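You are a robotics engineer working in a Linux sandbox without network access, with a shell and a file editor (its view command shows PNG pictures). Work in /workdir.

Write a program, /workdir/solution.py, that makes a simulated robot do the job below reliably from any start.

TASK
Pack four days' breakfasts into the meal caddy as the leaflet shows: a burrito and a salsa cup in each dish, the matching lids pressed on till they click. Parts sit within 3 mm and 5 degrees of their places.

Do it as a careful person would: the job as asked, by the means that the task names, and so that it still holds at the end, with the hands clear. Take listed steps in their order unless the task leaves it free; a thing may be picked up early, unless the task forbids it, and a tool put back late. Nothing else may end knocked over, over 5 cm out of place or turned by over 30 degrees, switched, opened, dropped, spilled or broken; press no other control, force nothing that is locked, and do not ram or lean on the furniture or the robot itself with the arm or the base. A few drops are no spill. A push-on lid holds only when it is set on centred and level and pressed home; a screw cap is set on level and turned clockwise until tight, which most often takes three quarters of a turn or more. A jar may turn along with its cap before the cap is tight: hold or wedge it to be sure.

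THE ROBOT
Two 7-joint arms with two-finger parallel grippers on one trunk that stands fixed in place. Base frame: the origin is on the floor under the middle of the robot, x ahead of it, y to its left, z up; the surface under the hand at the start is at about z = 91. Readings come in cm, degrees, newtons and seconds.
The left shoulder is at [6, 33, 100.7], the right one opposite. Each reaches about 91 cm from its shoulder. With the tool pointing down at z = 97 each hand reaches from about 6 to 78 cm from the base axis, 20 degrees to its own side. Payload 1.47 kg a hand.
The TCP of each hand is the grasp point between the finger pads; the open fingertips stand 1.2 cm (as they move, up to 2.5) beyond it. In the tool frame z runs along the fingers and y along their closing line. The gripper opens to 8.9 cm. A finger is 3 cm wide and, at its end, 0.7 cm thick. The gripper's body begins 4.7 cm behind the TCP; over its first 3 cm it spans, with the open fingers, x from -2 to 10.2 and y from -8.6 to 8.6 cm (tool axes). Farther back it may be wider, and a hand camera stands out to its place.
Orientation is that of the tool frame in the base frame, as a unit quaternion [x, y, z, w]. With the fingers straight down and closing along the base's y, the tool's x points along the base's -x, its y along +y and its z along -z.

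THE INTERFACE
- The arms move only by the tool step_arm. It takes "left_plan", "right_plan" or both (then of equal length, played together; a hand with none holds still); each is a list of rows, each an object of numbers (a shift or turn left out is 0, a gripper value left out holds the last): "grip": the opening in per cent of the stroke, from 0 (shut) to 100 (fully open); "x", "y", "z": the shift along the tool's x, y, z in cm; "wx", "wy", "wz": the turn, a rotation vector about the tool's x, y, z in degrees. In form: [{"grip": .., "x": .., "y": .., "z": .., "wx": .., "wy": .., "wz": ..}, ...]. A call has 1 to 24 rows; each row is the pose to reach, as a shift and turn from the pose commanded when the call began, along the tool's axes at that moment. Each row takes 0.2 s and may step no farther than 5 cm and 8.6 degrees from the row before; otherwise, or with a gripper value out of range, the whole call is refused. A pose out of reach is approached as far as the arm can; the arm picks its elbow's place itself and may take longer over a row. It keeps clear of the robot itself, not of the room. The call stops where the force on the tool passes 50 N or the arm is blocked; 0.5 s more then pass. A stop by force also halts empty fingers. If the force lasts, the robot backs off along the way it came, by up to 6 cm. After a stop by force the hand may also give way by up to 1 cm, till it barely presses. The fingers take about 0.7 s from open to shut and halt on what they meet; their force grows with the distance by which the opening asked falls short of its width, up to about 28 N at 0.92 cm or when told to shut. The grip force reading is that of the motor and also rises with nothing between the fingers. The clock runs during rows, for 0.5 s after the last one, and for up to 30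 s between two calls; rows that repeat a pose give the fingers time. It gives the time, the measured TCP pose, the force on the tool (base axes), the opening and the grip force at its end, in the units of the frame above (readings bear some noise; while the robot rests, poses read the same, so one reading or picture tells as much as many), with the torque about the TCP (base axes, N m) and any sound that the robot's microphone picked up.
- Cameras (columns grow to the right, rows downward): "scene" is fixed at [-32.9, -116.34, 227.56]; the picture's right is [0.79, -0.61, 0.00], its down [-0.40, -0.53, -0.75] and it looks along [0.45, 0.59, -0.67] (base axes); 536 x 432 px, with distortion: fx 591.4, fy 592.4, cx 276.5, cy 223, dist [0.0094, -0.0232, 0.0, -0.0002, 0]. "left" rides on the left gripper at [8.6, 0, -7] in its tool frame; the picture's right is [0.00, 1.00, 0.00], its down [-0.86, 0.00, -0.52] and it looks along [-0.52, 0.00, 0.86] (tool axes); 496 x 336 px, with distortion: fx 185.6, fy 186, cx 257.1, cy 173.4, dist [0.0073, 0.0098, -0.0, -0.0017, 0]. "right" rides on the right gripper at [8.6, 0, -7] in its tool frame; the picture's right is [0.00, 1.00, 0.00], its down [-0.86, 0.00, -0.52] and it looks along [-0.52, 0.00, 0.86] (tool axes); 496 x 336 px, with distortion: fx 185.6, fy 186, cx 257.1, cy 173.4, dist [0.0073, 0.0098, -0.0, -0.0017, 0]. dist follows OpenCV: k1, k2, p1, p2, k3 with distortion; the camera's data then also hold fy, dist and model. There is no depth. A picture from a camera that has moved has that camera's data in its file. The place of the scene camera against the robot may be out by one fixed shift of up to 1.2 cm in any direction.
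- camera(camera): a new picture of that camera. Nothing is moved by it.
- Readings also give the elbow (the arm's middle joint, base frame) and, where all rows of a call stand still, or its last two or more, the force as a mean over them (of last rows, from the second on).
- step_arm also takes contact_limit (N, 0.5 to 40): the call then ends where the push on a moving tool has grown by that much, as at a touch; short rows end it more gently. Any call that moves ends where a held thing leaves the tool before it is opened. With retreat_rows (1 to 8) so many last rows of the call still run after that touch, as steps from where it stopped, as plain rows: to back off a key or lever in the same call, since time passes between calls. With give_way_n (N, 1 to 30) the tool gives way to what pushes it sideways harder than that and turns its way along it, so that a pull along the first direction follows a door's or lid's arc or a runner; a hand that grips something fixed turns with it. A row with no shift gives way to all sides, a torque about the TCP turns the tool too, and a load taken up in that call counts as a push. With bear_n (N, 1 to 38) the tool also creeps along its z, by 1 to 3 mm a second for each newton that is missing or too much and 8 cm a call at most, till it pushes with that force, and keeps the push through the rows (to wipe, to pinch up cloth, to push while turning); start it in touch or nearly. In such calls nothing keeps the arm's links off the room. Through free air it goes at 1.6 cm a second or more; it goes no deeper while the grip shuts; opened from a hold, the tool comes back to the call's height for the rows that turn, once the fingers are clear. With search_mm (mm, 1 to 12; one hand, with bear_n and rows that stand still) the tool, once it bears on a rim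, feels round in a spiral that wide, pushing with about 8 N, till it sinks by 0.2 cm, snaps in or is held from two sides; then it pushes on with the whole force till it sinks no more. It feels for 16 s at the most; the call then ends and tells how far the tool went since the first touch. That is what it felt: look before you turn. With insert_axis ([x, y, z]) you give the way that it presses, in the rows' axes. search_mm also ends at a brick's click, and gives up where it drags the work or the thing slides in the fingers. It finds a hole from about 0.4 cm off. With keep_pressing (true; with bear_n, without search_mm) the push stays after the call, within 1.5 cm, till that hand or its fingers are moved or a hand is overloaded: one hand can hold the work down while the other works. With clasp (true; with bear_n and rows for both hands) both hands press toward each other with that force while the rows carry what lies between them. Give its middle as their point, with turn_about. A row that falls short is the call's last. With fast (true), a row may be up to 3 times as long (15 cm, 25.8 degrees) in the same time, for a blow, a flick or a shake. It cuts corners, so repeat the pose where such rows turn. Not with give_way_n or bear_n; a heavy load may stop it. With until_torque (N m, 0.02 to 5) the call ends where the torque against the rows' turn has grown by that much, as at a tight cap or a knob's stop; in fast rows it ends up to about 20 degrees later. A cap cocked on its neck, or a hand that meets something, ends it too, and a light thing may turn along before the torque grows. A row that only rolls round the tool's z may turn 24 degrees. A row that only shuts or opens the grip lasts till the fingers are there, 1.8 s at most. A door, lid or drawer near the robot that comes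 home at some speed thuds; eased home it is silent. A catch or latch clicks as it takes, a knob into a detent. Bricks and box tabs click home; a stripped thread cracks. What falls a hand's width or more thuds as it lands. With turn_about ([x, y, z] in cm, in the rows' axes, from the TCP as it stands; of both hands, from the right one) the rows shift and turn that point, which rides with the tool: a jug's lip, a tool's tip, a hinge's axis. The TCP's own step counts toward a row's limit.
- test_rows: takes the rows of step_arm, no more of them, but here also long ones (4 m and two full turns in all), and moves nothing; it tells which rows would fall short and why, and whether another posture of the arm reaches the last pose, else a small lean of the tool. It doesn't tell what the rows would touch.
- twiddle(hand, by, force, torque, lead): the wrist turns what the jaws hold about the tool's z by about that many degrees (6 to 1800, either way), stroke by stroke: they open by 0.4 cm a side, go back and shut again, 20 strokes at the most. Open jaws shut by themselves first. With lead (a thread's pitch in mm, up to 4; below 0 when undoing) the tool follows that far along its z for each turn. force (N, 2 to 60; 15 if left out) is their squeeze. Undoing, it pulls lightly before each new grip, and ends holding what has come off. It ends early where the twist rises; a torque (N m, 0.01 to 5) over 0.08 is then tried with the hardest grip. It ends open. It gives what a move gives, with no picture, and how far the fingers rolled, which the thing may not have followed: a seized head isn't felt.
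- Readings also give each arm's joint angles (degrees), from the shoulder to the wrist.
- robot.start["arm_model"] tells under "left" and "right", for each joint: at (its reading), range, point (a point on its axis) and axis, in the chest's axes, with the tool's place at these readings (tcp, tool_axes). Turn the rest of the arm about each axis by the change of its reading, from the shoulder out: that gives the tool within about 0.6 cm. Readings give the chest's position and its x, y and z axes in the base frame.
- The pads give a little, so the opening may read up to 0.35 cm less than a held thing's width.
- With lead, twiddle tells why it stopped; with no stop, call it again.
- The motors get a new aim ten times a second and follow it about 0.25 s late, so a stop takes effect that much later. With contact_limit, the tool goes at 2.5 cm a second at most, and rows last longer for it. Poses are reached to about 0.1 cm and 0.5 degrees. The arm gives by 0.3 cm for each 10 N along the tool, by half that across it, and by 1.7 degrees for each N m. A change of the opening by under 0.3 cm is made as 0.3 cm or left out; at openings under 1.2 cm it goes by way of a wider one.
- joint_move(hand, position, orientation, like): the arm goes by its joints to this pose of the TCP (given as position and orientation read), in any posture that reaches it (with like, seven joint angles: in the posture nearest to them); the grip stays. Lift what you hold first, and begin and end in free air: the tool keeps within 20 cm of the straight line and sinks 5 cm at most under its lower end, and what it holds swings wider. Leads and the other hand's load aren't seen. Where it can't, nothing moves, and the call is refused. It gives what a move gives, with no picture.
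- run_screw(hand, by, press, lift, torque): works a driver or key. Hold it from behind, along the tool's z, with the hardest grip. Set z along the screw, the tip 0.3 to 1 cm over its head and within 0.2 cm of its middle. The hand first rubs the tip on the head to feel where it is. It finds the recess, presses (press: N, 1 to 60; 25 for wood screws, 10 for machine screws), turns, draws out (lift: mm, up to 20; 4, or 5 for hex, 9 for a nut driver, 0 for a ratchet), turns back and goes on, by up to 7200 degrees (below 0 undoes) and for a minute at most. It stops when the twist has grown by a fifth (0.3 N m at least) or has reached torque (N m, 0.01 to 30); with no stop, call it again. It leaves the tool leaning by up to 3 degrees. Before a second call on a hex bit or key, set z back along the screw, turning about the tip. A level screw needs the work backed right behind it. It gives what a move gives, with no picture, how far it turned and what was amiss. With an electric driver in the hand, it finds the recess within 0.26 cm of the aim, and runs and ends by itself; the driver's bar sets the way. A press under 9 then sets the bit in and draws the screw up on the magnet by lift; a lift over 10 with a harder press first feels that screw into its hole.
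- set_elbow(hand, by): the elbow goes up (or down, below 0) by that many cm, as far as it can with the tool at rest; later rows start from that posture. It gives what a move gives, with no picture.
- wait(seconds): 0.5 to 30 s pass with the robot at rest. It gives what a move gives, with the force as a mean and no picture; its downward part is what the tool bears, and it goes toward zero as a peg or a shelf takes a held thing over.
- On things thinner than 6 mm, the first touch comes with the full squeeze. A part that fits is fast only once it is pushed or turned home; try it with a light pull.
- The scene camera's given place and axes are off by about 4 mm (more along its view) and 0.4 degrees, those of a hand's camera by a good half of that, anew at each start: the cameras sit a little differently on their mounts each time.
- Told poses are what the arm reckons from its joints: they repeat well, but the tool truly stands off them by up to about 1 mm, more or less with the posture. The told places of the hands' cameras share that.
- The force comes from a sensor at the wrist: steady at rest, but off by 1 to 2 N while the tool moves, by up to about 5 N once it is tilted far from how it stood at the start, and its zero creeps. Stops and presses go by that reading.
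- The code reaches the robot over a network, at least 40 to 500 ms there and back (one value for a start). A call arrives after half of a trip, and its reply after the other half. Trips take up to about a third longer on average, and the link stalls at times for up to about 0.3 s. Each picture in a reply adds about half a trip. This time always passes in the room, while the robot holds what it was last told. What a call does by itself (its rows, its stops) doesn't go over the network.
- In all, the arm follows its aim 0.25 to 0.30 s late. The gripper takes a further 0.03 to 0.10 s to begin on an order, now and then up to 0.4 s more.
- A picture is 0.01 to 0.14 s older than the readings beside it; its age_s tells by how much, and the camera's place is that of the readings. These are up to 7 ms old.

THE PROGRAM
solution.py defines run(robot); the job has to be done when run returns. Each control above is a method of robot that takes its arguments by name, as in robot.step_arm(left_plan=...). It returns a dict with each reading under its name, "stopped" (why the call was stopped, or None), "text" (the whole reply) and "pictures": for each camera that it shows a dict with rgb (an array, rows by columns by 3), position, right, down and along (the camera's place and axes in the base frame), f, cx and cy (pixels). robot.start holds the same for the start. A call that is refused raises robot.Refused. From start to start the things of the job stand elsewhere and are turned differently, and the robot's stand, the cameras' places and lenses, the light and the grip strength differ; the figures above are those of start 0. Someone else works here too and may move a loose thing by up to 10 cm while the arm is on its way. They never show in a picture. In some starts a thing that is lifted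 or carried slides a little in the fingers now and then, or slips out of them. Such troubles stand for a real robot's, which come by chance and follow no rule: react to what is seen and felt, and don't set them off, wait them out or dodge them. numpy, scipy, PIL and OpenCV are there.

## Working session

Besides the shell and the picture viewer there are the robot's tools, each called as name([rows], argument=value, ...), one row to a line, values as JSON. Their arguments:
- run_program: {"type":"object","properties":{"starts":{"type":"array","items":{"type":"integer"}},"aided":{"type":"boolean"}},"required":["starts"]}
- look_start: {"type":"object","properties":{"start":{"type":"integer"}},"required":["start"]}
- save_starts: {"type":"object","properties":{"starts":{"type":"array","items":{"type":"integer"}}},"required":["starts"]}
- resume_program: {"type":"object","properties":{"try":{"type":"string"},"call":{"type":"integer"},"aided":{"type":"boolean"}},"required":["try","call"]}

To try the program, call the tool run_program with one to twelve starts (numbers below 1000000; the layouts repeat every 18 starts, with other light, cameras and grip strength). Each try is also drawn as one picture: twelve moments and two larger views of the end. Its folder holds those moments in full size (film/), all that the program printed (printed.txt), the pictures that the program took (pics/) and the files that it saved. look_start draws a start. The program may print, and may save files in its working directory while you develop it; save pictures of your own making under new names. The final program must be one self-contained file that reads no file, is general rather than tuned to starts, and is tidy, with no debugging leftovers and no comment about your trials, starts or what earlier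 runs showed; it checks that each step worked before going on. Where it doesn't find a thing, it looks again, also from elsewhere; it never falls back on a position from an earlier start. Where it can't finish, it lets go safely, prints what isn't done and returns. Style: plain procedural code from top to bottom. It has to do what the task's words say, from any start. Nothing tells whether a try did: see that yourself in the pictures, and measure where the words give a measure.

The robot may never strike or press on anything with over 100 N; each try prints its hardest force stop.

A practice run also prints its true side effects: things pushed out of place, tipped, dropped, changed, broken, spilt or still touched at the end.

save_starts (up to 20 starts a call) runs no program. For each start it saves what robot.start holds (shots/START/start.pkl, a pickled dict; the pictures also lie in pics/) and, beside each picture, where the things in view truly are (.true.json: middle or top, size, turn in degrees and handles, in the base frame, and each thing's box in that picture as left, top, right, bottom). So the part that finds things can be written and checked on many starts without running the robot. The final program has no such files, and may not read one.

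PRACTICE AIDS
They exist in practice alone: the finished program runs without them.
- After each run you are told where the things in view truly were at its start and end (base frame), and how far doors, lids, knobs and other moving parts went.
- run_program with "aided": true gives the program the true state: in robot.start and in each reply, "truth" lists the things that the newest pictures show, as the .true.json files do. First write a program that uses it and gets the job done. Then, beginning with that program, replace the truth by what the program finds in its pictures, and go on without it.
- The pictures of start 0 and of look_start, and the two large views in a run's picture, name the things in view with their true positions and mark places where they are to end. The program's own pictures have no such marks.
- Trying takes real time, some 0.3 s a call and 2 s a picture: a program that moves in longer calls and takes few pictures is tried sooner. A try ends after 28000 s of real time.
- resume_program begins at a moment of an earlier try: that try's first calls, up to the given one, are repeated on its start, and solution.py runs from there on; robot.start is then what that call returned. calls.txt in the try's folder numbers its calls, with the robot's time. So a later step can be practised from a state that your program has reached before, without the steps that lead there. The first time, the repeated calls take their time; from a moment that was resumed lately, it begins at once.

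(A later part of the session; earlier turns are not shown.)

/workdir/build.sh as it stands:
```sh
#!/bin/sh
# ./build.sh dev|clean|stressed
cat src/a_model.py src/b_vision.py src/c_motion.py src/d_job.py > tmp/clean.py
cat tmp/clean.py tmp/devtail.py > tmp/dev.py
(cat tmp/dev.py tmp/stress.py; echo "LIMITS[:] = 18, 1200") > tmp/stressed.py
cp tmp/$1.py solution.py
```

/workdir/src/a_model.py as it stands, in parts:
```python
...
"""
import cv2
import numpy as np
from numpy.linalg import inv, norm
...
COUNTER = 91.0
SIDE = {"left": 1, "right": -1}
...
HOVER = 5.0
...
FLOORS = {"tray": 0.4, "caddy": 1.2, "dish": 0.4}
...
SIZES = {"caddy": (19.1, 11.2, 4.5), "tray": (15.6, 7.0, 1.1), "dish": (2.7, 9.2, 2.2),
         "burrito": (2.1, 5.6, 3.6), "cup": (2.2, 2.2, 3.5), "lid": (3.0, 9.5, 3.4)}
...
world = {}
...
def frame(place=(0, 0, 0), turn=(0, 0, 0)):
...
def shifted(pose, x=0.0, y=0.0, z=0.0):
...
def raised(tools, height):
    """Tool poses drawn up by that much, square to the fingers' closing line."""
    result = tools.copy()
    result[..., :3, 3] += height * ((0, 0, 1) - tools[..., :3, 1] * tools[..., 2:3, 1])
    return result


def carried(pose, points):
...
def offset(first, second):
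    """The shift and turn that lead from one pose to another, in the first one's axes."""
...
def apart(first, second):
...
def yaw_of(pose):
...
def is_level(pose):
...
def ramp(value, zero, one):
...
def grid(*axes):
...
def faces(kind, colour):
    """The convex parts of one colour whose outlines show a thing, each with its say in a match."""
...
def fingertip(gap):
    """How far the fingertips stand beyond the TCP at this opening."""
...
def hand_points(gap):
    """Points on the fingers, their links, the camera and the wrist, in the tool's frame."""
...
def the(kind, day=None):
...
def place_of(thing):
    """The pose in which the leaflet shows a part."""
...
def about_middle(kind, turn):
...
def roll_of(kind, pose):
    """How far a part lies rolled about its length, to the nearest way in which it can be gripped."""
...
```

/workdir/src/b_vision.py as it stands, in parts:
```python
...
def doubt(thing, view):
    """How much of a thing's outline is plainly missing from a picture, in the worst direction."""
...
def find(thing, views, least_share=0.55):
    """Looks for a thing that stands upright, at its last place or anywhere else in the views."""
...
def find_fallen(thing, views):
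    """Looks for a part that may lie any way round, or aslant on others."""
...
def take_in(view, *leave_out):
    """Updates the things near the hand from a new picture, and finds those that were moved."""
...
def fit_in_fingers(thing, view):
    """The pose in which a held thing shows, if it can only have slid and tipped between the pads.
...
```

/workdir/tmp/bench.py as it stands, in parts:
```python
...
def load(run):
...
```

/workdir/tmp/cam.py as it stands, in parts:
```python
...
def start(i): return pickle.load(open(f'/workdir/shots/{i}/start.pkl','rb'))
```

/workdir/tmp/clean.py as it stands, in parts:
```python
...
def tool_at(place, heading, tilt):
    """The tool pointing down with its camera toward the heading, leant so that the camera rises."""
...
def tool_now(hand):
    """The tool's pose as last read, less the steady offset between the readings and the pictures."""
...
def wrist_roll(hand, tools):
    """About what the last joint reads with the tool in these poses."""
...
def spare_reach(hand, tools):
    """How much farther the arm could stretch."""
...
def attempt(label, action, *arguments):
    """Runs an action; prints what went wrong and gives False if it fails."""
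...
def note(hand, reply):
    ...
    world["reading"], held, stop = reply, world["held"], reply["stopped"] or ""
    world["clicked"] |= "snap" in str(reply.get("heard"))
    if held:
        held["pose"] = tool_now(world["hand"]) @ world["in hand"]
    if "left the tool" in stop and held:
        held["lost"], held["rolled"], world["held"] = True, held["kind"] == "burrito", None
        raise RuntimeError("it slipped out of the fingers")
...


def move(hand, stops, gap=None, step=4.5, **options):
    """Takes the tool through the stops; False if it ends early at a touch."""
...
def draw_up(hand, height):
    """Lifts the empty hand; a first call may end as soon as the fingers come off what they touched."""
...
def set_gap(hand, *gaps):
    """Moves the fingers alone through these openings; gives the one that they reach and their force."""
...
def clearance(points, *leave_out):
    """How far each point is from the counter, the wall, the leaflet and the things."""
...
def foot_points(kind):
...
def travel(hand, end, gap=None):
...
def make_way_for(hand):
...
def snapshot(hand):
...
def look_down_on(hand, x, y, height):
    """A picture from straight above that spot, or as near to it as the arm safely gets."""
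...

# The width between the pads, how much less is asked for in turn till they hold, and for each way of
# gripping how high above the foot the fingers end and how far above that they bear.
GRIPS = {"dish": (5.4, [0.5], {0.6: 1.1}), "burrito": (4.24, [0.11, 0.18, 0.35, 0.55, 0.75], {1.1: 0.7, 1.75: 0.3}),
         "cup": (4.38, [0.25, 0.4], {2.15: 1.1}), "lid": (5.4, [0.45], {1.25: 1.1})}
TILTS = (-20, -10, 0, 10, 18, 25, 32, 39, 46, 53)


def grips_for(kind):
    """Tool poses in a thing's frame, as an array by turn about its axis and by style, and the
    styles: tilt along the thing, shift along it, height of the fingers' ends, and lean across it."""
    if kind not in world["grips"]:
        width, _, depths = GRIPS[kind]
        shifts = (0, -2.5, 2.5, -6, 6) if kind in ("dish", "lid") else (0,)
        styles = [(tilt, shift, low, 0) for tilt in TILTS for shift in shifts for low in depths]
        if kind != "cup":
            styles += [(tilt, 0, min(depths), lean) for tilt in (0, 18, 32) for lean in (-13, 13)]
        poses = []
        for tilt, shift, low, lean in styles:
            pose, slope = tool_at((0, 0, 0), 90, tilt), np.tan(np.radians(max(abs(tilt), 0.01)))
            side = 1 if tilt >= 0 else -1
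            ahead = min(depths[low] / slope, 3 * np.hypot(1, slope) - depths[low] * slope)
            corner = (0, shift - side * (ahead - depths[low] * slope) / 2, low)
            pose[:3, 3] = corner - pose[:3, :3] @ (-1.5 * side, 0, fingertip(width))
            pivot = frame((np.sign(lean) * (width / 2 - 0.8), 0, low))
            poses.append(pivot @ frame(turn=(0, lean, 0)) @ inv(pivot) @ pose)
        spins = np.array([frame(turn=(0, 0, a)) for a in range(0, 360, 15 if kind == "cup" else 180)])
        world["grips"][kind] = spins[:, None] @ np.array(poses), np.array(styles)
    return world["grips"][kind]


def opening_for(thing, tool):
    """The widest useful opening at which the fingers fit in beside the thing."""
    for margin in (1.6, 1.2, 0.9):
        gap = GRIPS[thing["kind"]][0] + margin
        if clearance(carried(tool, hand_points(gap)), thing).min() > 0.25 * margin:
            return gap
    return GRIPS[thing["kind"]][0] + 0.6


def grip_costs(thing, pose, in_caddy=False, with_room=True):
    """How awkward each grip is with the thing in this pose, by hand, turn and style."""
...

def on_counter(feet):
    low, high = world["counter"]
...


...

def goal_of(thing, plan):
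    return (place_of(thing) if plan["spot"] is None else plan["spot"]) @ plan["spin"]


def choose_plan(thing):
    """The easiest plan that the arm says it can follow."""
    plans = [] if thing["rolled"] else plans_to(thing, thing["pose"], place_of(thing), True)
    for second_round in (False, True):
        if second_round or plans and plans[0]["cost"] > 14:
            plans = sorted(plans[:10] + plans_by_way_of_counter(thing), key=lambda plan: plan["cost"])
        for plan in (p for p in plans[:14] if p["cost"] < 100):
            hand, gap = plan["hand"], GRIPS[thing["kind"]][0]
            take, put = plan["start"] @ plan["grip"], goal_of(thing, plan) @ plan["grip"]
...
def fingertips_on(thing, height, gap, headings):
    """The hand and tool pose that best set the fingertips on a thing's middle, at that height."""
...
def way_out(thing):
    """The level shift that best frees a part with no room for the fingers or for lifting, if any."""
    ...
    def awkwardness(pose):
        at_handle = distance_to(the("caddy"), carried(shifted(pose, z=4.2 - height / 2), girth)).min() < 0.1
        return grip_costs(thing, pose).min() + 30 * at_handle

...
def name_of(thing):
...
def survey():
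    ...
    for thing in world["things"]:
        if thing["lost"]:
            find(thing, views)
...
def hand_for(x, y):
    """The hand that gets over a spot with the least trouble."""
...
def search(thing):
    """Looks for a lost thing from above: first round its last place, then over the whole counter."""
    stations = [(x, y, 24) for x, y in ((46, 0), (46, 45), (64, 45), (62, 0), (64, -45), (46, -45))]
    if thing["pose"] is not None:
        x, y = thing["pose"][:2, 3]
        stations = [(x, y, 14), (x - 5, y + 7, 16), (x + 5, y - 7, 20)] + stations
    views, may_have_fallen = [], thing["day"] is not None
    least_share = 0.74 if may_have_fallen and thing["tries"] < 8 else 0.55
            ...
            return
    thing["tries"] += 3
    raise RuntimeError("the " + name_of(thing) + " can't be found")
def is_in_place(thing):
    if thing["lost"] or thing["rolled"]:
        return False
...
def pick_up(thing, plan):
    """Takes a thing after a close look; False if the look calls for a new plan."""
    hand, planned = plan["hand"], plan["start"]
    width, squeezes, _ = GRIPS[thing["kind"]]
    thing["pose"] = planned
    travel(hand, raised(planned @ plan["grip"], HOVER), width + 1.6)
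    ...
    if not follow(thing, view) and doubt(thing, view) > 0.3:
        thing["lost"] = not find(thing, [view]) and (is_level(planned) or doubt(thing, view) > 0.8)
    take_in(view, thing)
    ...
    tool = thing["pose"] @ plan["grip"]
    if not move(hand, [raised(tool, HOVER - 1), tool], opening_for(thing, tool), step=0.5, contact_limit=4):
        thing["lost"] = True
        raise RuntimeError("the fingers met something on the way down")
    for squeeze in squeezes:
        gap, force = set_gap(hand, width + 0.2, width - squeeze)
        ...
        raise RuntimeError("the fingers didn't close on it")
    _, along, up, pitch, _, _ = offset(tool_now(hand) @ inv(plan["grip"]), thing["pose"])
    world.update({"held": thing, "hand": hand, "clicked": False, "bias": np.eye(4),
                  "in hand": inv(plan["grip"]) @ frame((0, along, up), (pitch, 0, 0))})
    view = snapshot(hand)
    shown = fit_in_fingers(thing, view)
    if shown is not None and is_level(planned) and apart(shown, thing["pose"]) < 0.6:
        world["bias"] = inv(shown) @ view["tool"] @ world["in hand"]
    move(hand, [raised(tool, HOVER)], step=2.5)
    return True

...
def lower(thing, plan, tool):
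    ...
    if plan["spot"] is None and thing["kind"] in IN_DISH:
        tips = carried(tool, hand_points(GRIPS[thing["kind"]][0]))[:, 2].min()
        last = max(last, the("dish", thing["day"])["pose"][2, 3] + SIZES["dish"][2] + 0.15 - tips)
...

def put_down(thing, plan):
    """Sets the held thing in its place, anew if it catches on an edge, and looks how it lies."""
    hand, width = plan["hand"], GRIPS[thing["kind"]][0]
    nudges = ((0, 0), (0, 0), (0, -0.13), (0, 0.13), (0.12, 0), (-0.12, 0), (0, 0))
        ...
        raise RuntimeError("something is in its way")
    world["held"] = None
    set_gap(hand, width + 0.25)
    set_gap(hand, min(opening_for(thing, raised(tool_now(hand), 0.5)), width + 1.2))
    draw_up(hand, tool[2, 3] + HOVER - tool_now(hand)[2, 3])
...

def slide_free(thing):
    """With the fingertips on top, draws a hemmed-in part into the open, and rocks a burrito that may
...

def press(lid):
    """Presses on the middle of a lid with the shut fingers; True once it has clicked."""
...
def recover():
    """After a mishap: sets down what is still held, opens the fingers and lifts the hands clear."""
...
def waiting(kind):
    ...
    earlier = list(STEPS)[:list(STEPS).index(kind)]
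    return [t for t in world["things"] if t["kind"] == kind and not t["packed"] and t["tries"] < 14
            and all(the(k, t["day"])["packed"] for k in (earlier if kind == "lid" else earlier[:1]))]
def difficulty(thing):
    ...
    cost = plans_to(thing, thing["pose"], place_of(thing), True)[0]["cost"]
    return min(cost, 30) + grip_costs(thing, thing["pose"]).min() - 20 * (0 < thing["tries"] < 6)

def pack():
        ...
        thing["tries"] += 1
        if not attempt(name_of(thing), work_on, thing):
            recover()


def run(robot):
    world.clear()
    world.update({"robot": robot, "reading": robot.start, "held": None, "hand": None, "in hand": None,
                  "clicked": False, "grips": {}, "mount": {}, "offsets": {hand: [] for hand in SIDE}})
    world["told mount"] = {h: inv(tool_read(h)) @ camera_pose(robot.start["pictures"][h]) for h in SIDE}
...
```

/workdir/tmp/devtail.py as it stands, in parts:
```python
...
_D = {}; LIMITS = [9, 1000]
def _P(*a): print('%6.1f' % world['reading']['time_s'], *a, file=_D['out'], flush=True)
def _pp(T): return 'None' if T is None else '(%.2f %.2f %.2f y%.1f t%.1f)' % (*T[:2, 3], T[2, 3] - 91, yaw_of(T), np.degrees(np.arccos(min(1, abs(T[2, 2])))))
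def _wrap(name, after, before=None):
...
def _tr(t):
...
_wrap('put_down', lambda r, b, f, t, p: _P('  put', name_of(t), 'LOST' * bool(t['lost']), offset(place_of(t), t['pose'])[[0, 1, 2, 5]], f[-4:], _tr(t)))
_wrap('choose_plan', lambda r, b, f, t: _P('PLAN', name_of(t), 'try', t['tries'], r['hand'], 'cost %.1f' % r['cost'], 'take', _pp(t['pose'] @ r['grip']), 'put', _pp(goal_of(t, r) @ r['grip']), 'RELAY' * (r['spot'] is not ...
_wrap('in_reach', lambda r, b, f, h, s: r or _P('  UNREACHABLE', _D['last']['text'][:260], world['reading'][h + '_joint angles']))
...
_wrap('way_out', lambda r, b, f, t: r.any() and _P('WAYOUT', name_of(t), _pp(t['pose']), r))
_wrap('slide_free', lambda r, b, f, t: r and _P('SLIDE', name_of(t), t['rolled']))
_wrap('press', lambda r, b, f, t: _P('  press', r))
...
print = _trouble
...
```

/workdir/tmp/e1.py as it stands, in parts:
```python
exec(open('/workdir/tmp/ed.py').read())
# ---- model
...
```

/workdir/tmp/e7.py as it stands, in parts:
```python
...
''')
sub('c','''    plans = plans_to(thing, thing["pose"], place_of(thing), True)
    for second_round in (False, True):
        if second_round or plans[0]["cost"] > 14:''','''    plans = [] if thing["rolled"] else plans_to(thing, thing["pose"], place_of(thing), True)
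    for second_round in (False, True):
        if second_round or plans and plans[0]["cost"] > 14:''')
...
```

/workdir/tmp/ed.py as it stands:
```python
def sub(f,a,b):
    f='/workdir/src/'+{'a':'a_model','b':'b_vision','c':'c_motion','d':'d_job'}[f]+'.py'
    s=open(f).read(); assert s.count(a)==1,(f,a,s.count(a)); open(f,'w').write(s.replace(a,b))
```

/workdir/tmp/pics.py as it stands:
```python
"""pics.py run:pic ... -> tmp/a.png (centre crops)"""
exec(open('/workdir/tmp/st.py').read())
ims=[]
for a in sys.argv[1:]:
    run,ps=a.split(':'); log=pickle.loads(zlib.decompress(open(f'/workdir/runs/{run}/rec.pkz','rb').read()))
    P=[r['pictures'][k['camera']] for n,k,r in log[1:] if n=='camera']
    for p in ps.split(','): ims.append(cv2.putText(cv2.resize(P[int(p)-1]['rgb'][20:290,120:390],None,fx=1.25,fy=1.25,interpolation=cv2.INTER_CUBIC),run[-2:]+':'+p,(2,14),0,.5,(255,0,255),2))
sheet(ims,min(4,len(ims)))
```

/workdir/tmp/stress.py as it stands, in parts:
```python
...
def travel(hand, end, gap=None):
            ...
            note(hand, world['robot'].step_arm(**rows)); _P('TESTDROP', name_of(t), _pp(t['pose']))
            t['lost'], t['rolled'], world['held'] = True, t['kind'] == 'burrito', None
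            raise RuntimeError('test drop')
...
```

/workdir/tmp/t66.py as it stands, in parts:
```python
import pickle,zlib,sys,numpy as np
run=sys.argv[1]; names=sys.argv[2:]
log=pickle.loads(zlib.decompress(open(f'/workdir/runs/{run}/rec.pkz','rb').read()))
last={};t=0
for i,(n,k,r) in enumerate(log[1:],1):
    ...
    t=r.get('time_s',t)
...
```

View /workdir/tmp/a.png

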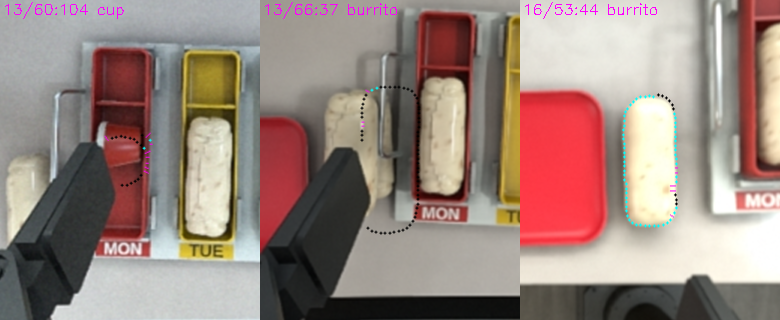

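```bash
cd /workdir && cat > tmp/e2.py <<'E'
exec(open('/workdir/tmp/ed.py').read())
def between(f,a,b,new):
    s=open('/workdir/src/'+{'a':'a_model','b':'b_vision','c':'c_motion','d':'d_job'}[f]+'.py').read(); i=s.index(a); j=s.index(b,i); sub(f,s[i:j],new)
sub('c','''    world["clicked"] |= "snap" in str(reply.get("heard"))
''','''    world["clicked"] |= "snap" in str(reply.get("heard"))
    world["popped"] |= "pop" in str(reply.get("heard"))
''')
sub('c','''held["lost"], held["rolled"], world["held"] = True, held["kind"] == "burrito", None''','''held["lost"], held["dropped"], world["held"] = True, True, None''')
sub('a','''    result[..., :3, 3] += height * ((0, 0, 1) - tools[..., :3, 1] * tools[..., 2:3, 1])
''','''    way = (0, 0, 1) - tools[..., :3, 1] * tools[..., 2:3, 1]
    result[..., :3, 3] += height * way / (norm(way, axis=-1, keepdims=True) + 1e-9)
''')
between('c','# The width between the pads','def on_counter','''# The width between the pads, how much less is asked for in turn till they hold, and for each way of
# gripping how high above the foot the fingers end and how far above that they bear.
GRIPS = {"dish": (5.4, [0.5], {0.6: 1.1}), "burrito": (4.24, [0.11, 0.18, 0.3, 0.42], {1.1: 0.7, 1.75: 0.3}),
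         "cup": (4.38, [0.25, 0.4], {2.15: 1.1}), "lid": (5.4, [0.45], {1.25: 1.1})}
GRIPS_ON_EDGE = {"dish": (2.2, [0.3, 0.6], {1.4: 1.1}), "lid": (3.4, [0.3, 0.6], {2.3: 1.1}),
                 "burrito": (4.3, np.arange(0.05, 1, 0.12), {1.1: 0.7, 1.5: 0.5})}
GRIPS_ON_BACK = {"dish": (5.4, [0.2, 0.4], {0.4: 1.1}), "lid": (5.9, [0.2, 0.4, 0.7], {1.5: 1.4}),
                 "burrito": (4.3, np.arange(0.1, 0.7, 0.12), {0.7: 1.1}), "cup": (4.2, [0.1, 0.35, 0.6], {0.3: 0.4})}
TILTS = (-20, -10, 0, 10, 18, 25, 32, 39, 46, 53)


def is_on_back(roll):
    return abs(roll) > 135


def hold_for(kind, roll):
    return (GRIPS_ON_BACK if is_on_back(roll) else GRIPS_ON_EDGE if roll else GRIPS)[kind]


def grips_for(kind, roll):
    """Tool poses in the frame of a part that lies so, as an array by turn about the vertical and by style,
    and the styles: tilt along the part, shift along it, height of the fingers' ends, and lean across it.

    A part on its back is taken by one end, with the tool tilted outward to turn it end over end."""
    if (kind, roll) not in world["grips"]:
        width, _, depths = hold_for(kind, roll)
        shifts = {"cup": [0], "burrito": (0, -2.5, 2.5)}.get(kind, (0, -2.5, 2.5, -6, 6))
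        styles, end = grid(TILTS, shifts, list(depths), [0]), 0
        if is_on_back(roll):
            styles, end = grid((32, 39, 46, 53, 60), [0], list(depths), [0]), min(3 - SIZES[kind][1], 0)
        elif kind != "cup":
            styles = np.r_[styles, grid((0, 18, 32), [0], [min(depths)], (-13, 13))]
        poses = []
        for tilt, shift, low, lean in styles:
            pose, slope = tool_at((0, 0, 0), 90, tilt), np.tan(np.radians(max(abs(tilt), 0.01)))
            side = 1 if tilt >= 0 else -1
            ahead = min(depths[low] / slope, 3 * np.hypot(1, slope) - depths[low] * slope)
            corner = (0, end + shift - side * (ahead - depths[low] * slope) / 2, low)
            pose[:3, 3] = corner - pose[:3, :3] @ (-1.5 * side, 0, fingertip(width))
            pivot = frame((np.sign(lean) * (width / 2 - 0.8), 0, low))
            poses.append(pivot @ frame(turn=(0, lean, 0)) @ inv(pivot) @ pose)
        spins = np.array([frame(turn=(0, 0, a)) for a in range(0, 360, 15 if kind == "cup" else 180)])
        world["grips"][kind, roll] = about_middle(kind, (0, -roll, 0)) @ spins[:, None] @ np.array(poses), styles
    return world["grips"][kind, roll]


def opening_for(thing, tool, width):
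    """The widest useful opening at which the fingers fit in beside the thing."""
    for margin in (1.6, 1.2, 0.9):
        if clearance(carried(tool, hand_points(width + margin)), thing).min() > 0.25 * margin:
            return width + margin
    return width + 0.6


def grip_costs(thing, roll, pose, in_caddy=False, with_room=True):
    """How awkward each grip for that roll is with the thing in this pose, by hand, turn and style."""
    kind = thing["kind"]
    grips, styles = grips_for(kind, roll)
    tilt, shift, low, lean = styles.T
    tools = pose @ grips
    if in_caddy and kind == "burrito":
        tools[..., 2, 3] += 2.2 - low
    slant = np.degrees(np.arccos(np.clip(-tools[..., 2, 2], -1, 1)))
    makeshift = (lean != 0) | (shift != 0) & (kind == "burrito")
    cost = (slant / 22) ** 2 + np.where(slant > 80, np.inf, 0) + (tilt < 0) + np.abs(shift) + 12 * (low - low.min())
    cost = cost + 10 * np.abs(tools[..., 2, 1]) + np.where(makeshift, np.inf if in_caddy else 9, 0)
    if with_room:
        room = clearance(carried(tools, hand_points(hold_for(kind, roll)[0] + 0.6)), thing).min(-1)
        cost = cost + 12 * ramp(room, 0.35, -0.15) + 300 * ramp(room, -0.15, -2)
    costs = []
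    for hand in SIDE:
        spare, wrist = spare_reach(hand, raised(tools, HOVER + 1)), np.abs(wrist_roll(hand, tools))
        costs.append(cost + 4 * ramp(spare, 3.5, 0.7) + 4 * ramp(spare, 40, 48) + wrist / 150
                     + 5 * ramp(wrist, 148, 168) + np.where((spare < 0.7) | (spare > 48) | (wrist > 168), np.inf, 0))
    return np.array(costs)


def plans_to(thing, start, goal, in_caddy, with_room=True):
    """Ways of taking a thing from start to goal in one go, the easiest first; varied after mishaps."""
    kind, roll = thing["kind"], roll_of(thing["kind"], start)
    grips = grips_for(kind, roll)[0]
    taking = grip_costs(thing, roll, start, False, with_room)
    taking += 6 * max(thing["mishaps"] - 1, 0) * np.random.default_rng(thing["mishaps"]).random(taking.shape)
    cost = taking[:, :, None] + grip_costs(thing, roll, goal, in_caddy, with_room)[:, None]
    if kind != "cup":
        cost[:, (0, 1), (1, 0)] += 9 if kind == "burrito" and not roll else np.inf
    plans = []
    for hand, take, put, style in zip(*np.unravel_index(np.argsort(cost, None)[:10 if with_room else 1], cost.shape)):
        grip = grips[0 if kind == "cup" else take, style]
        plans.append({"cost": cost[hand, take, put, style], "hand": list(SIDE)[hand], "grip": grip, "roll": roll,
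                      "start": start @ grips[take, style] @ inv(grip), "spin": grips[put, style] @ inv(grip),
                      "spot": None if in_caddy else goal, "width": hold_for(kind, roll)[0]})
    return plans


''')
between('c','def on_counter','def goal_of','''def on_counter(feet, inset=-2):
    low, high = world["counter"]
    return ((feet[..., :2] > low + inset) & (feet[..., :2] < high - inset)).all((-2, -1))


def free_spots(thing, roll=0):
    """Poses on the bare counter with room round them, more for a rolled part; the nearest to it first."""
    yaws = [0] if thing["kind"] == "cup" and not roll else range(0, 360, 30)
    low, high = world["counter"]
    cells = grid(np.arange(low[0] + 3, high[0], 3), np.arange(low[1] + 3, high[1], 3))
    spots = np.array([frame((x, y, COUNTER), (0, 0, yaw)) for x, y in cells for yaw in yaws])
    feet = carried(spots, foot_points(thing["kind"])[::2] * (1.5, 1.05, 0) + (0, 0, 2))
    room = np.minimum(clearance(feet, thing) - (roll != 0), clearance(feet - (0, 0, 1), thing))
    spots = spots[on_counter(feet, 5 if roll else -2) & (room.min(-1) > 0.9)]
    return sorted(spots, key=lambda spot: apart(spot, thing["pose"]))


def leanings(kind, roll):
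    """Poses on a spot in which a rolled part can be set down so that it tips toward upright."""
    _, l, h = SIZES[kind]
    if not roll:
        return [np.eye(4)]
    if not is_on_back(roll):
        poses = [about_middle(kind, (0, roll - np.clip(roll, -55, 55), 0))]
    elif kind == "cup":
        poses = [about_middle(kind, (90, 0, 0))]
    else:
        poses = [frame((0, end * (h / 2 - l), 0), (75 * end, 0, 0)) @ frame((0, end * (l - h / 2), -h / 2))
                 for end in (1, -1)]
    return [shifted(pose, z=0.5 - carried(pose, foot_points(kind))[:, 2].min()) for pose in poses]


def plans_by_way_of_counter(thing):
    """Plans for setting a thing down where a second grip can take it to its place."""
    def legs(spot, leaning, with_room):
        first = plans_to(thing, thing["pose"], spot @ leaning, False, with_room)[0]
        second = plans_to(thing, spot @ leaning if kind == "cup" else spot, place_of(thing), True, with_room)[0]
        detour = apart(spot, thing["pose"]) + apart(spot, place_of(thing))
        return {**first, "cost": first["cost"] + min(second["cost"], 25 if roll else np.inf) + detour / 30 + 12}

    kind, roll = thing["kind"], roll_of(thing["kind"], thing["pose"])
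    ways = sorted(product(free_spots(thing, roll), leanings(kind, roll)), key=lambda way: legs(*way, False)["cost"])
    return [legs(*way, True) for way in ways[:400 if thing["dropped"] else 25]]


''')
sub('a','import cv2\n','from itertools import product\n\nimport cv2\n')
sub('c','''    plans = [] if thing["rolled"] else plans_to(thing, thing["pose"], place_of(thing), True)
    for second_round in (False, True):
        if second_round or plans and plans[0]["cost"] > 14:''','''    plans = plans_to(thing, thing["pose"], place_of(thing), True)
    plans = [plan for plan in plans if not plan["roll"]]
    for second_round in (False, True):
        if second_round or not plans or plans[0]["cost"] > 14:''')
sub('c','''        for plan in (p for p in plans[:14] if p["cost"] < 100):
            hand, gap = plan["hand"], GRIPS[thing["kind"]][0]''','''        for plan in (p for p in plans[:14] + plans[20::12] if p["cost"] < 130):
            hand, gap = plan["hand"], plan["width"]''')
sub('c','''return grip_costs(thing, pose).min() + 30''','''return grip_costs(thing, roll_of(thing["kind"], pose), pose).min() + 30''')
# ---- job
between('d','    views, may_have_fallen','    thing["tries"] += 3','''    views, last, is_part = [], thing["pose"], thing["day"] is not None
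    for x, y, height in stations:
        views = views[-2:] + [look_down_on(hand_for(x, y), x, y, height)]
        stands = not thing["dropped"] and find(thing, views[-1:], 0.74 if is_part and thing["tries"] < 8 else 0.55)
        if stands or is_part and len(views) > 1 and find_fallen(thing, views):
            take_in(views[-1], thing)
            thing["lost"] = thing["dropped"] and apart(last, thing["pose"]) > 12
            return
''')
sub('d','''    """Looks for a lost thing from above: first round its last place, then over the whole counter."""''','''    """Looks for a lost thing from above: first round its last place, then over the whole counter.

    A dropped part that shows far from its last place stays lost till it has been seen from close by."""''')
sub('d','''    if thing["lost"] or thing["rolled"]:''','''    if thing["lost"]:''')
sub('d','''    width, squeezes, _ = GRIPS[thing["kind"]]
''','''    width, squeezes, _ = hold_for(thing["kind"], plan["roll"])
''')
sub('d','''        thing["lost"] = not find(thing, [view]) and (is_level(planned) or doubt(thing, view) > 0.8)''','''        thing["lost"] = not find(thing, [view]) if is_level(planned) else doubt(thing, view) > 0.8''')
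sub('d','''opening_for(thing, tool), step=0.5, contact_limit=4):
        thing["lost"] = True
        raise RuntimeError("the fingers met something on the way down")
''','''opening_for(thing, tool, width), step=0.5, contact_limit=4):
        if tool_now(hand)[2, 3] > tool[2, 3] + 0.7:
            thing["lost"] = True
            raise RuntimeError("the fingers met something on the way down")
        draw_up(hand, 0.15)
''')
sub('d','''    _, along, up, pitch, _, _ = offset(tool_now(hand) @ inv(plan["grip"]), thing["pose"])
    world.update({"held": thing, "hand": hand, "clicked": False, "bias": np.eye(4),
                  "in hand": inv(plan["grip"]) @ frame((0, along, up), (pitch, 0, 0))})
    view = snapshot(hand)
    shown = fit_in_fingers(thing, view)
    if shown is not None and is_level(planned) and apart(shown, thing["pose"]) < 0.6:
        world["bias"] = inv(shown) @ view["tool"] @ world["in hand"]
''','''    _, along, up, pitch, _, _ = offset(tool_now(hand) @ inv(plan["grip"]), thing["pose"])
    world.update({"held": thing, "hand": hand, "clicked": False, "bias": np.eye(4),
                  "in hand": inv(plan["grip"]) @ frame((0, along, up), (pitch, 0, 0))})
    if is_level(planned):
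        view = snapshot(hand)
        shown = fit_in_fingers(thing, view)
        if shown is not None and apart(shown, thing["pose"]) < 0.6:
            world["bias"] = inv(shown) @ view["tool"] @ world["in hand"]
''')
sub('d','''hand_points(GRIPS[thing["kind"]][0]))''','''hand_points(plan["width"]))''')
sub('d','''    hand, width = plan["hand"], GRIPS[thing["kind"]][0]''','''    hand, width = plan["hand"], plan["width"]''')
sub('d','''    world["held"] = None
    set_gap(hand, width + 0.25)
    set_gap(hand, min(opening_for(thing, raised(tool_now(hand), 0.5)), width + 1.2))''','''    world["held"], thing["dropped"] = None, False
    set_gap(hand, width + 0.25)
    set_gap(hand, min(opening_for(thing, raised(tool_now(hand), 0.5), width), width + 1.2))''')
between('d','def slide_free','def press','''def ease_over(thing, hand):
    """Lays down a long part that stands on its far end; it pivots there and between the pads."""
    _, l, h = SIZES[thing["kind"]]
    tool, down = tool_now(hand), -np.sign(thing["pose"][2, 1])
    pinch, axis = tool[:3] @ (0, 0, 1.2, 1), down * thing["pose"][:3, 0]
    length = norm(thing["pose"][:3] @ (0, down * (l - h / 2), h / 2, 1) - pinch)
    first, last = np.degrees(np.arccos(np.clip(np.array([pinch[2] - COUNTER - h / 2, 0.5]) / length, 0, 0.97)))
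    arms = [frame(turn=axis * angle)[:3, 2] * length for angle in np.linspace(first, last, 11)]
    stops = [frame(pinch + arm - arms[0], -axis * 5 * k) @ shifted(tool, *-pinch) for k, arm in enumerate(arms)]
    move(hand, stops[1:], contact_limit=6 if thing["kind"] == "burrito" else 15)


def tip_upright(thing, plan):
    """Sets a rolled part on the counter, leaning toward upright, and lets it tip from the fingers."""
    hand, tool = plan["hand"], goal_of(thing, plan) @ plan["grip"]
    travel(hand, raised(tool, HOVER))
    move(hand, [tool, shifted(tool, z=-4.5)], step=(0.5, 0.2), contact_limit=2.5)
    if is_on_back(plan["roll"]) and thing["kind"] != "cup":
        ease_over(thing, hand)
    world["held"], thing["lost"], thing["dropped"] = None, True, True
    set_gap(hand, plan["width"] + 0.7)
    draw_up(hand, HOVER + 3)


def slide_free(thing):
    """With the fingertips on top, draws a hemmed-in part into the open; False if there is no call for that."""
    way = way_out(thing)
    if not way.any():
        return False
    top = FLOORS["dish"] if thing["kind"] == "dish" else SIZES[thing["kind"]][2]
    hand, tool = fingertips_on(thing, top, 1.5, yaw_of(thing["pose"]) + np.array((90, -90)))
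    make_way_for(hand)
    travel(hand, raised(tool, HOVER), 1.5)
    move(hand, [raised(tool, 1), raised(tool, -1.5)], step=(0.5, 0.12), contact_limit=3)
    move(hand, [shifted(tool_now(hand), *way)], step=0.4, bear_n=4)
    draw_up(hand, HOVER)
    thing.update(pose=shifted(thing["pose"], *way), lost=True, dropped=True)
    return True


''')
sub('d','''        put_down(thing, plan)
    thing["packed"]''','''        if plan["roll"]:
            tip_upright(thing, plan)
        else:
            put_down(thing, plan)
    thing["packed"]''')
sub('d','t["tries"] < 14','t["tries"] < 22')
sub('d','''grip_costs(thing, thing["pose"]).min() - 20 * (0 < thing["tries"] < 6)''','''grip_costs(thing, 0, thing["pose"]).min() - 20 * (thing["tries"] > 0 and thing["mishaps"] < 3)''')
sub('d','''"clicked": False, "grips": {}, "mount": {}, "offsets": {hand: [] for hand in SIDE}})''','''"clicked": False, "popped": False, "grips": {}, "skin": np.zeros((2, 90, 57)),
                  "mount": {}, "offsets": {hand: [] for hand in SIDE}})''')
sub('d','''        if not attempt(name_of(thing), work_on, thing):
            recover()
''','''        if not attempt(name_of(thing), work_on, thing):
            thing["mishaps"] += 1
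            recover()
    for lid in (t for t in world["things"] if t["kind"] == "lid" and t["packed"] and world["popped"]):
        world["clicked"] = False
        attempt(name_of(lid), press, lid)
''')
E
python3 tmp/e2.py; grep -n '"rolled"\|GRIPS\[' src/*.py; cat tmp/dry.py | head -30
```

```text
"""dry.py run : runs the current dev build against recorded replies until call kinds diverge"""
import sys,pickle,zlib,io
G={}; exec(open('/workdir/tmp/dev.py').read(),G)
log=pickle.loads(zlib.decompress(open(f'/workdir/runs/{sys.argv[1]}/rec.pkz','rb').read()))
class R:
    start=log[0]; i=0
    class Refused(Exception): pass
    def __getattr__(s,name):
        def g(**k):
            R.i+=1; n,kk,r=log[R.i]
            if n!=name or R.i>int(sys.argv[2]): print('stop',R.i); raise SystemExit
            return r
        return g
G['run'](R(),sys.stdout)
```

```bash
cd /workdir && python3 - <<'E'
s=open('tmp/devtail.py').read()
s=s.replace("_P('SLIDE', name_of(t), t['rolled']))","_P('SLIDE', name_of(t)))\n_wrap('tip_upright', lambda r, b, f, t, p: _P('TIPPED', name_of(t), p['roll']))\n_wrap('ease_over', lambda r, b, f, t, h: _P('  eased', world['reading']['stopped'], _pp(b), _pp(tool_now(h))), lambda t, h: tool_now(h))\n_wrap('find_roll', lambda r, b, f, t, v: _P('  roll', roll_of('burrito', t['pose']), _tr(t)))")
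s=s.replace("'RELAY' * (r['spot'] is not None)))","'RELAY' * (r['spot'] is not None), r['roll'] or ''))")
s=s.replace("np.arccos(min(1, abs(T[2, 2])))","np.arccos(np.clip(T[2, 2], -1, 1))")
open('tmp/devtail.py','w').write(s)
s=open('tmp/stress.py').read().replace("t['lost'], t['rolled'], world['held'] = True, t['kind'] == 'burrito', None","t['lost'], t['dropped'], world['held'] = True, True, None"); open('tmp/stress.py','w').write(s)
E
cat > tmp/x_roll.py <<'E'

# ---- experiment: one day only; each part is first turned on its back or dropped on edge on purpose
LIMITS[:] = 14, 900
_waiting, _work = waiting, work_on
def _rng(): return _D.setdefault('rng', np.random.default_rng(int(world['robot'].start['pictures']['left']['rgb'].sum())))
def waiting(kind):
    day = _D.setdefault('day', int(_rng().integers(4)))
    return [t for t in _waiting(kind) if t['day'] == day]
def work_on(t):
    if t['lost'] or t.get('tested'): return _work(t)
    t['tested'] = True; kind = t['kind']
    if kind == 'cup' or _rng().random() < .6:
        true = t['pose']; t['pose'] = true @ about_middle(kind, (0, 180, 0)); t['dropped'] = True
        try: plan = choose_plan(t)
        except RuntimeError: t['pose'] = true; raise
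        keep = {n: globals()[n] for n in ('follow', 'orient')}; globals().update(follow=lambda *a: True, orient=lambda *a: None)
        try: pick_up(t, plan)
        finally: globals().update(keep)
        tip_upright(t, plan)
    else:
        spot = free_spots(t, 90)[0]; side = _rng().choice((-1, 1))
        goals = [s @ frame((0, 0, 5)) @ about_middle(kind, (0, side * (70 if kind == 'burrito' else 79), 0)) for s in free_spots(t, 90)[:300]]
        plan = min((plans_to(t, t['pose'], g, False)[0] for g in goals), key=lambda p: p['cost']); make_way_for(plan['hand'])
        if not pick_up(t, plan): t['tested'] = False; return
        tool = goal_of(t, plan) @ plan['grip']; travel(plan['hand'], shifted(tool, z=4))
        move(plan['hand'], [shifted(tool, z=-2)], step=.5, contact_limit=3); world['held'], t['lost'], t['dropped'] = None, True, True
        set_gap(plan['hand'], plan['width'] + .7); draw_up(plan['hand'], 6); move(plan['hand'], [shifted(tool_now(plan['hand']), z=8)]); _P('TIPPED', name_of(t), 'onto edge')
E
./build.sh dev; cat > tmp/t7.py <<'E'
"""plan bench on fall cases"""
import re
exec(open('/workdir/tmp/st.py').read())
for c in pickle.load(open('/workdir/tmp/fall.pkl','rb')):
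    tag='%s/%s:%d %s'%(c['run'][1:3],c['run'][9:],c['pic'],c['kind'])
    if not re.search(sys.argv[1],tag): continue
    world.clear(); world.update(c['world'],grips={}); has='skin' in world; world.setdefault('skin',np.zeros((2,90,57)))
    for t in world['things']: t['faces']=faces(t['kind'],t['colour'])
    t=the(c['kind'],c['day']); t['dropped']=has or c['kind']!='burrito'
    if not find_fallen(t,c['views']): continue
    t['dropped']=True
    if not has and c['kind']=='burrito': t['pose']=t['pose']@about_middle('burrito',(0,30*round((c['true'] or {'tilt':180})['tilt']/30),0))
    t0=time.time(); w=way_out(t); ps=sorted(plans_by_way_of_counter(t),key=lambda p:p['cost']); p=ps[0]; sl=lambda T:'%.0f'%np.degrees(np.arccos(-T[2,2]))
    print(tag,'roll',p['roll'],'way',w,'spots',len(free_spots(t,p['roll'])),'take %.0f cost %.0f'%(grip_costs(t,p['roll'],t['pose']).min(),p['cost']),p['hand'],'slants',sl(p['start']@p['grip']),sl(goal_of(t,p)@p['grip']),(goal_of(t,p)@p['grip'])[:3,3]-(0,0,91),'%.0fs'%(time.time()-t0),flush=True)
E
python3 tmp/t7.py "lid|65:51|66:66|66:71|/63|52:45|53:44"
```

```text
16/52:45 burrito roll 60 way [-7.98  0.52  0.  ] spots 628 take 76 cost 165 left slants 40 64 [54.88 25.32  3.91] 22s
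16/52:97 lid roll -180 way [-1.89  1.63  0.  ] spots 236 take 21 cost 45 right slants 39 66 [ 45.83 -32.09  16.24] 12s
16/53:44 burrito roll 180 way [0. 0. 0.] spots 434 take 2 cost 27 right slants 46 59 [59.95 24.05  9.08] 13s
16/53:78 lid roll -90 way [0. 0. 0.] spots 196 take 1 cost 33 right slants 19 57 [ 50.76 -42.51   5.58] 8s
16/53:116 lid roll -180 way [0. 0. 0.] spots 220 take 3 cost 26 right slants 46 59 [ 49.71 -34.48  16.22] 12s
16/53:155 lid roll 0 way [0. 0. 0.] spots 1026 take 13 cost 32 right slants 32 18 [ 52.58 -29.95   3.84] 18s
16/53:165 lid roll 0 way [0. 0. 0.] spots 1580 take 0 cost 14 right slants 3 10 [ 59.32 -29.95   3.71] 17s
16/66:66 cup roll 180 way [0. 0. 0.] spots 620 take 12 cost 37 left slants 7 30 [64.94 25.87  3.8 ] 32s
16/66:71 cup roll 180 way [0. 0. 0.] spots 618 take 2 cost 27 left slants 16 30 [64.94 25.87  3.8 ] 31s
16/66:113 lid roll 90 way [0. 0. 0.] spots 56 take 10 cost 44 left slants 3 42 [56.64 33.81  5.94] 4s
17/63:42 burrito roll 60 way [-8.   0.2  0. ] spots 274 take 56 cost 93 left slants 23 45 [65.03 33.97  4.32] 15s
17/63:44 burrito roll 60 way [-5.    0.11  0.  ] spots 274 take 18 cost 92 left slants 15 56 [62.5  34.38  3.81] 14s
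17/63:51 burrito roll 60 way [0. 0. 0.] spots 274 take 6 cost 58 left slants 48 51 [64.97 34.03  4.38] 14s
17/65:51 cup roll 180 way [0. 0. 0.] spots 1148 take 3 cost 34 right slants 52 37 [ 44.82 -24.45   3.61] 27s
```

```bash
cd /workdir && cat tmp/dev.py tmp/x_roll.py > solution.py && python3 tmp/dry.py 017_start57 40 | tail -3 | cut -c1-150
```

```text
  73.0   fingers [ 0.02  0.01  0.04  0.25 -0.03] 0.96 0.96
  73.0   held  est-true [ 0.11  0.07 -0.01] dyaw 0.1 tilt 0
stop 41
```

run_program(starts=[54,57,61,71], aided=true)

```text
start 54: the program ran to its end; ended at 251 s after 148 calls; force stops 0; side effects: none; picture: runs/018_start54/film.png
truly, at the start (base frame, cm): meal caddy middle [43.2, 4.0, 93.2], turned -88.0 degrees; red burrito dish middle [58.7, 44.3, 92.1], turned -89.0 degrees; yellow burrito dish middle [57.8, 29.1, 92.1], turned -95.0 degrees; green burrito dish middle [66.4, 56.6, 92.1], turned 90.0 degrees; blue burrito dish middle [58.0, 37.2, 92.1], turned -90.0 degrees; chilled burrito middle [37.3, 56.6, 93.2], turned 6.0 degrees; chilled burrito middle [37.7, 49.3, 93.2], turned 2.0 degrees; chilled burrito middle [38.2, 42.0, 93.2], turned 5.0 degrees; chilled burrito middle [38.7, 34.7, 93.2], turned 3.0 degrees; red salsa cup middle [33.3, -28.4, 92.7], turned -171.0 degrees; green salsa cup middle [32.9, -36.9, 92.7], turned -164.0 degrees; red salsa cup middle [37.9, -52.3, 92.7], turned 163.0 degrees; green salsa cup middle [39.9, -20.0, 92.7], turned 151.0 degrees; red dome lid middle [49.9, -31.9, 92.7], turned -84.0 degrees; yellow dome lid middle [59.1, -51.2, 92.7], turned -89.0 degrees; green dome lid middle [62.3, -22.9, 92.7], turned -91.0 degrees
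truly, at the end (base frame, cm): meal caddy middle [43.2, 4.0, 93.2], turned -88.0 degrees; red burrito dish middle [58.7, 44.3, 92.1], turned -89.0 degrees; yellow burrito dish middle [57.8, 29.1, 92.1], turned -95.0 degrees; green burrito dish middle [66.4, 56.6, 92.1], turned 90.0 degrees; blue burrito dish middle [44.7, -8.9, 93.3], turned -88.0 degrees; chilled burrito middle [37.3, 56.6, 93.2], turned 6.0 degrees; chilled burrito middle [37.7, 49.3, 93.2], turned 2.0 degrees; chilled burrito middle [38.2, 42.0, 93.2], turned 5.0 degrees; chilled burrito middle [42.1, -9.0, 94.4], turned 3.0 degrees; red salsa cup middle [33.3, -28.4, 92.7], turned -171.0 degrees; green salsa cup middle [51.1, -8.8, 94.3], turned -2.0 degrees; red salsa cup middle [37.9, -52.0, 92.7], turned 163.0 degrees; green salsa cup middle [39.9, -20.0, 92.7], turned 151.0 degrees; red dome lid middle [49.9, -31.9, 92.7], turned -84.0 degrees; yellow dome lid middle [59.1, -51.2, 92.7], turned -89.0 degrees; green dome lid middle [62.3, -22.9, 92.7], turned -91.0 degrees
THU dish: no grip can reach it
THU lid: no grip can reach it
Not done: MON dish, TUE dish, WED dish, MON burrito, TUE burrito, WED burrito, MON cup, TUE cup, WED cup, MON lid, TUE lid, WED lid

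start 57: the program ran to its end; ended at 401 s after 206 calls; force stops 0; side effects: none; picture: runs/018_start57/film.png
truly, at the start (base frame, cm): meal caddy middle [47.4, -7.4, 93.2], turned -84.0 degrees; red burrito dish middle [66.2, 38.6, 92.1], turned 86.0 degrees; yellow burrito dish middle [62.1, 19.3, 92.1], turned -94.0 degrees; green burrito dish middle [57.1, 50.1, 92.1], turned 78.0 degrees; blue burrito dish middle [56.1, 29.1, 92.1], turned -86.0 degrees; chilled burrito middle [37.6, 42.1, 93.2], turned 0.0 degrees; chilled burrito middle [37.3, 34.8, 93.2], turned -4.0 degrees; chilled burrito middle [37.0, 27.5, 93.2], turned -1.0 degrees; chilled burrito middle [36.7, 20.2, 93.2], turned -3.0 degrees; red salsa cup middle [38.0, -32.8, 92.7], turned -43.0 degrees; green salsa cup middle [36.9, -47.5, 92.7], turned -94.0 degrees; red salsa cup middle [29.2, -8.8, 92.7], turned 97.0 degrees; green salsa cup middle [37.4, -55.5, 92.7], turned -35.0 degrees; red dome lid middle [56.3, -41.2, 92.7], turned -87.0 degrees; yellow dome lid middle [57.3, -63.5, 92.7], turned 96.0 degrees; green dome lid middle [57.5, -32.5, 92.7], turned -90.0 degrees
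truly, at the end (base frame, cm): meal caddy middle [47.4, -7.4, 93.2], turned -84.0 degrees; red burrito dish middle [66.4, 40.2, 92.1], turned 79.0 degrees; yellow burrito dish middle [62.0, 18.4, 92.1], turned -90.0 degrees; green burrito dish middle [57.1, 50.1, 92.1], turned 78.0 degrees; blue burrito dish middle [49.8, -20.1, 93.3], turned -84.0 degrees; chilled burrito middle [47.1, -20.4, 94.4], turned 5.0 degrees; chilled burrito middle [37.3, 34.8, 93.2], turned -4.0 degrees; chilled burrito middle [37.0, 27.5, 93.2], turned -1.0 degrees; chilled burrito middle [36.7, 20.2, 93.2], turned -3.0 degrees; red salsa cup middle [38.0, -32.8, 92.7], turned -43.0 degrees; green salsa cup middle [36.9, -47.5, 92.7], turned -94.0 degrees; red salsa cup middle [29.2, -8.8, 92.7], turned 97.0 degrees; green salsa cup middle [56.2, -19.3, 94.3], turned 145.0 degrees; red dome lid middle [56.3, -41.2, 92.7], turned -87.0 degrees; yellow dome lid middle [57.3, -63.5, 92.7], turned 96.0 degrees; green dome lid middle [57.5, -32.5, 92.7], turned -90.0 degrees
THU dish: no grip can reach it
Not done: MON dish, TUE dish, WED dish, MON burrito, TUE burrito, WED burrito, MON cup, TUE cup, WED cup, MON lid, TUE lid, WED lid

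start 61: the program crashed; ended at 243 s after 121 calls; force stops 0; side effects: none; picture: runs/018_start61/film.png
truly, at the start (base frame, cm): meal caddy middle [54.2, -1.5, 93.2], turned -100.0 degrees; red burrito dish middle [68.1, 41.5, 92.1], turned -93.0 degrees; yellow burrito dish middle [69.4, 24.7, 92.1], turned -88.0 degrees; green burrito dish middle [72.1, 52.2, 92.1], turned 103.0 degrees; blue burrito dish middle [68.0, 32.2, 92.1], turned -90.0 degrees; chilled burrito middle [49.3, 50.7, 93.2], turned 0.0 degrees; chilled burrito middle [49.1, 43.5, 93.2], turned -4.0 degrees; chilled burrito middle [48.9, 36.2, 93.2], turned -1.0 degrees; chilled burrito middle [48.7, 28.9, 93.2], turned -3.0 degrees; red salsa cup middle [49.5, -27.2, 92.7], turned -33.0 degrees; green salsa cup middle [48.5, -57.0, 92.7], turned -168.0 degrees; red salsa cup middle [52.5, -38.0, 92.7], turned 63.0 degrees; green salsa cup middle [43.7, -44.5, 92.7], turned -99.0 degrees; red dome lid middle [70.6, -37.7, 92.7], turned -87.0 degrees; yellow dome lid middle [77.8, -56.7, 92.7], turned -91.0 degrees; green dome lid middle [65.8, -28.9, 92.7], turned -85.0 degrees
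truly, at the end (base frame, cm): meal caddy middle [54.2, -1.5, 93.2], turned -100.0 degrees; red burrito dish middle [68.1, 41.5, 92.1], turned -93.0 degrees; yellow burrito dish middle [69.4, 24.7, 92.1], turned -88.0 degrees; green burrito dish middle [72.1, 52.2, 92.1], turned 103.0 degrees; blue burrito dish middle [52.9, -14.4, 93.3], turned -100.0 degrees; chilled burrito middle [49.3, 50.7, 93.2], turned 0.0 degrees; chilled burrito middle [49.1, 43.5, 93.2], turned -4.0 degrees; chilled burrito middle [50.4, -13.9, 94.4], turned -9.0 degrees; chilled burrito middle [48.7, 28.9, 93.2], turned -3.0 degrees; red salsa cup middle [49.5, -27.2, 92.7], turned -33.0 degrees; green salsa cup middle [59.5, -15.4, 94.3], turned -126.0 degrees; red salsa cup middle [52.5, -38.0, 92.7], turned 63.0 degrees; green salsa cup middle [43.7, -44.5, 92.7], turned -99.0 degrees; red dome lid middle [70.6, -37.7, 92.7], turned -87.0 degrees; yellow dome lid middle [77.8, -56.7, 92.7], turned -91.0 degrees; green dome lid middle [65.8, -28.9, 92.7], turned -85.0 degrees
THU dish: no grip can reach it
THU burrito: the arm fell short
THU burrito: the arm fell short
Traceback (most recent call last):
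  File "solution.py", line 1624, in run
    try: _run(rec)
         ~~~~^^^^^
  File "solution.py", line 1554, in run
    pack()
    ~~~~^^
  File "solution.py", line 1537, in pack
    if not attempt(name_of(thing), work_on, thing):
           ~~~~~~~^^^^^^^^^^^^^^^^^^^^^^^^^^^^^^^^
  File "solution.py", line 874, in attempt
    action(*arguments)
    ~~~~~~^^^^^^^^^^^^
  File "solution.py", line 1648, in work_on
    spot = free_spots(t, 90)[0]; side = _rng().choice((-1, 1))
           ~~~~~~~~~~~~~~~~~^^^
IndexError: list index out of range

start 71: the program ran to its end; ended at 216 s after 129 calls; force stops 0; side effects: none; picture: runs/018_start71/film.png
truly, at the start (base frame, cm): meal caddy middle [50.1, -2.4, 93.2], turned -89.0 degrees; red burrito dish middle [72.6, 44.4, 92.1], turned -80.0 degrees; yellow burrito dish middle [64.5, 24.6, 92.1], turned -89.0 degrees; green burrito dish middle [71.8, 56.2, 92.1], turned -109.0 degrees; blue burrito dish middle [67.7, 32.7, 92.1], turned -93.0 degrees; chilled burrito middle [42.8, 46.5, 93.2], turned 6.0 degrees; chilled burrito middle [43.3, 39.2, 93.2], turned 2.0 degrees; chilled burrito middle [43.8, 31.9, 93.2], turned 5.0 degrees; chilled burrito middle [44.3, 24.6, 93.2], turned 3.0 degrees; red salsa cup middle [46.0, -29.6, 92.7], turned -103.0 degrees; green salsa cup middle [45.3, -38.3, 92.7], turned 46.0 degrees; red salsa cup middle [46.0, -50.1, 92.7], turned -147.0 degrees; green salsa cup middle [40.1, -58.7, 92.7], turned -17.0 degrees; red dome lid middle [70.5, -37.2, 92.7], turned -83.0 degrees; yellow dome lid middle [54.4, -59.0, 92.7], turned -95.0 degrees; green dome lid middle [59.9, -26.6, 92.7], turned -91.0 degrees
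truly, at the end (base frame, cm): meal caddy middle [50.1, -2.4, 93.2], turned -89.0 degrees; red burrito dish middle [72.6, 44.4, 92.1], turned -80.0 degrees; yellow burrito dish middle [64.5, 24.6, 92.1], turned -89.0 degrees; green burrito dish middle [51.3, -6.7, 93.3], turned -89.0 degrees; blue burrito dish middle [67.7, 32.7, 92.1], turned -93.0 degrees; chilled burrito middle [42.8, 46.5, 93.2], turned 6.0 degrees; chilled burrito middle [43.3, 39.2, 93.2], turned 2.0 degrees; chilled burrito middle [43.8, 31.9, 93.2], turned 5.0 degrees; chilled burrito middle [48.6, -6.8, 94.4], turned 1.0 degrees; red salsa cup middle [57.7, -6.5, 94.3], turned -136.0 degrees; green salsa cup middle [45.3, -38.3, 92.7], turned 46.0 degrees; red salsa cup middle [46.0, -50.1, 92.7], turned -147.0 degrees; green salsa cup middle [40.1, -58.7, 92.7], turned -17.0 degrees; red dome lid middle [70.5, -37.2, 92.7], turned -83.0 degrees; yellow dome lid middle [54.4, -59.0, 92.7], turned -95.0 degrees; green dome lid middle [51.3, -6.7, 95.5], turned -89.0 degrees
WED dish: no grip can reach it
WED lid: no grip can reach it
Not done: MON dish, TUE dish, THU dish, MON burrito, TUE burrito, THU burrito, MON cup, TUE cup, THU cup, MON lid, TUE lid, THU lid
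```

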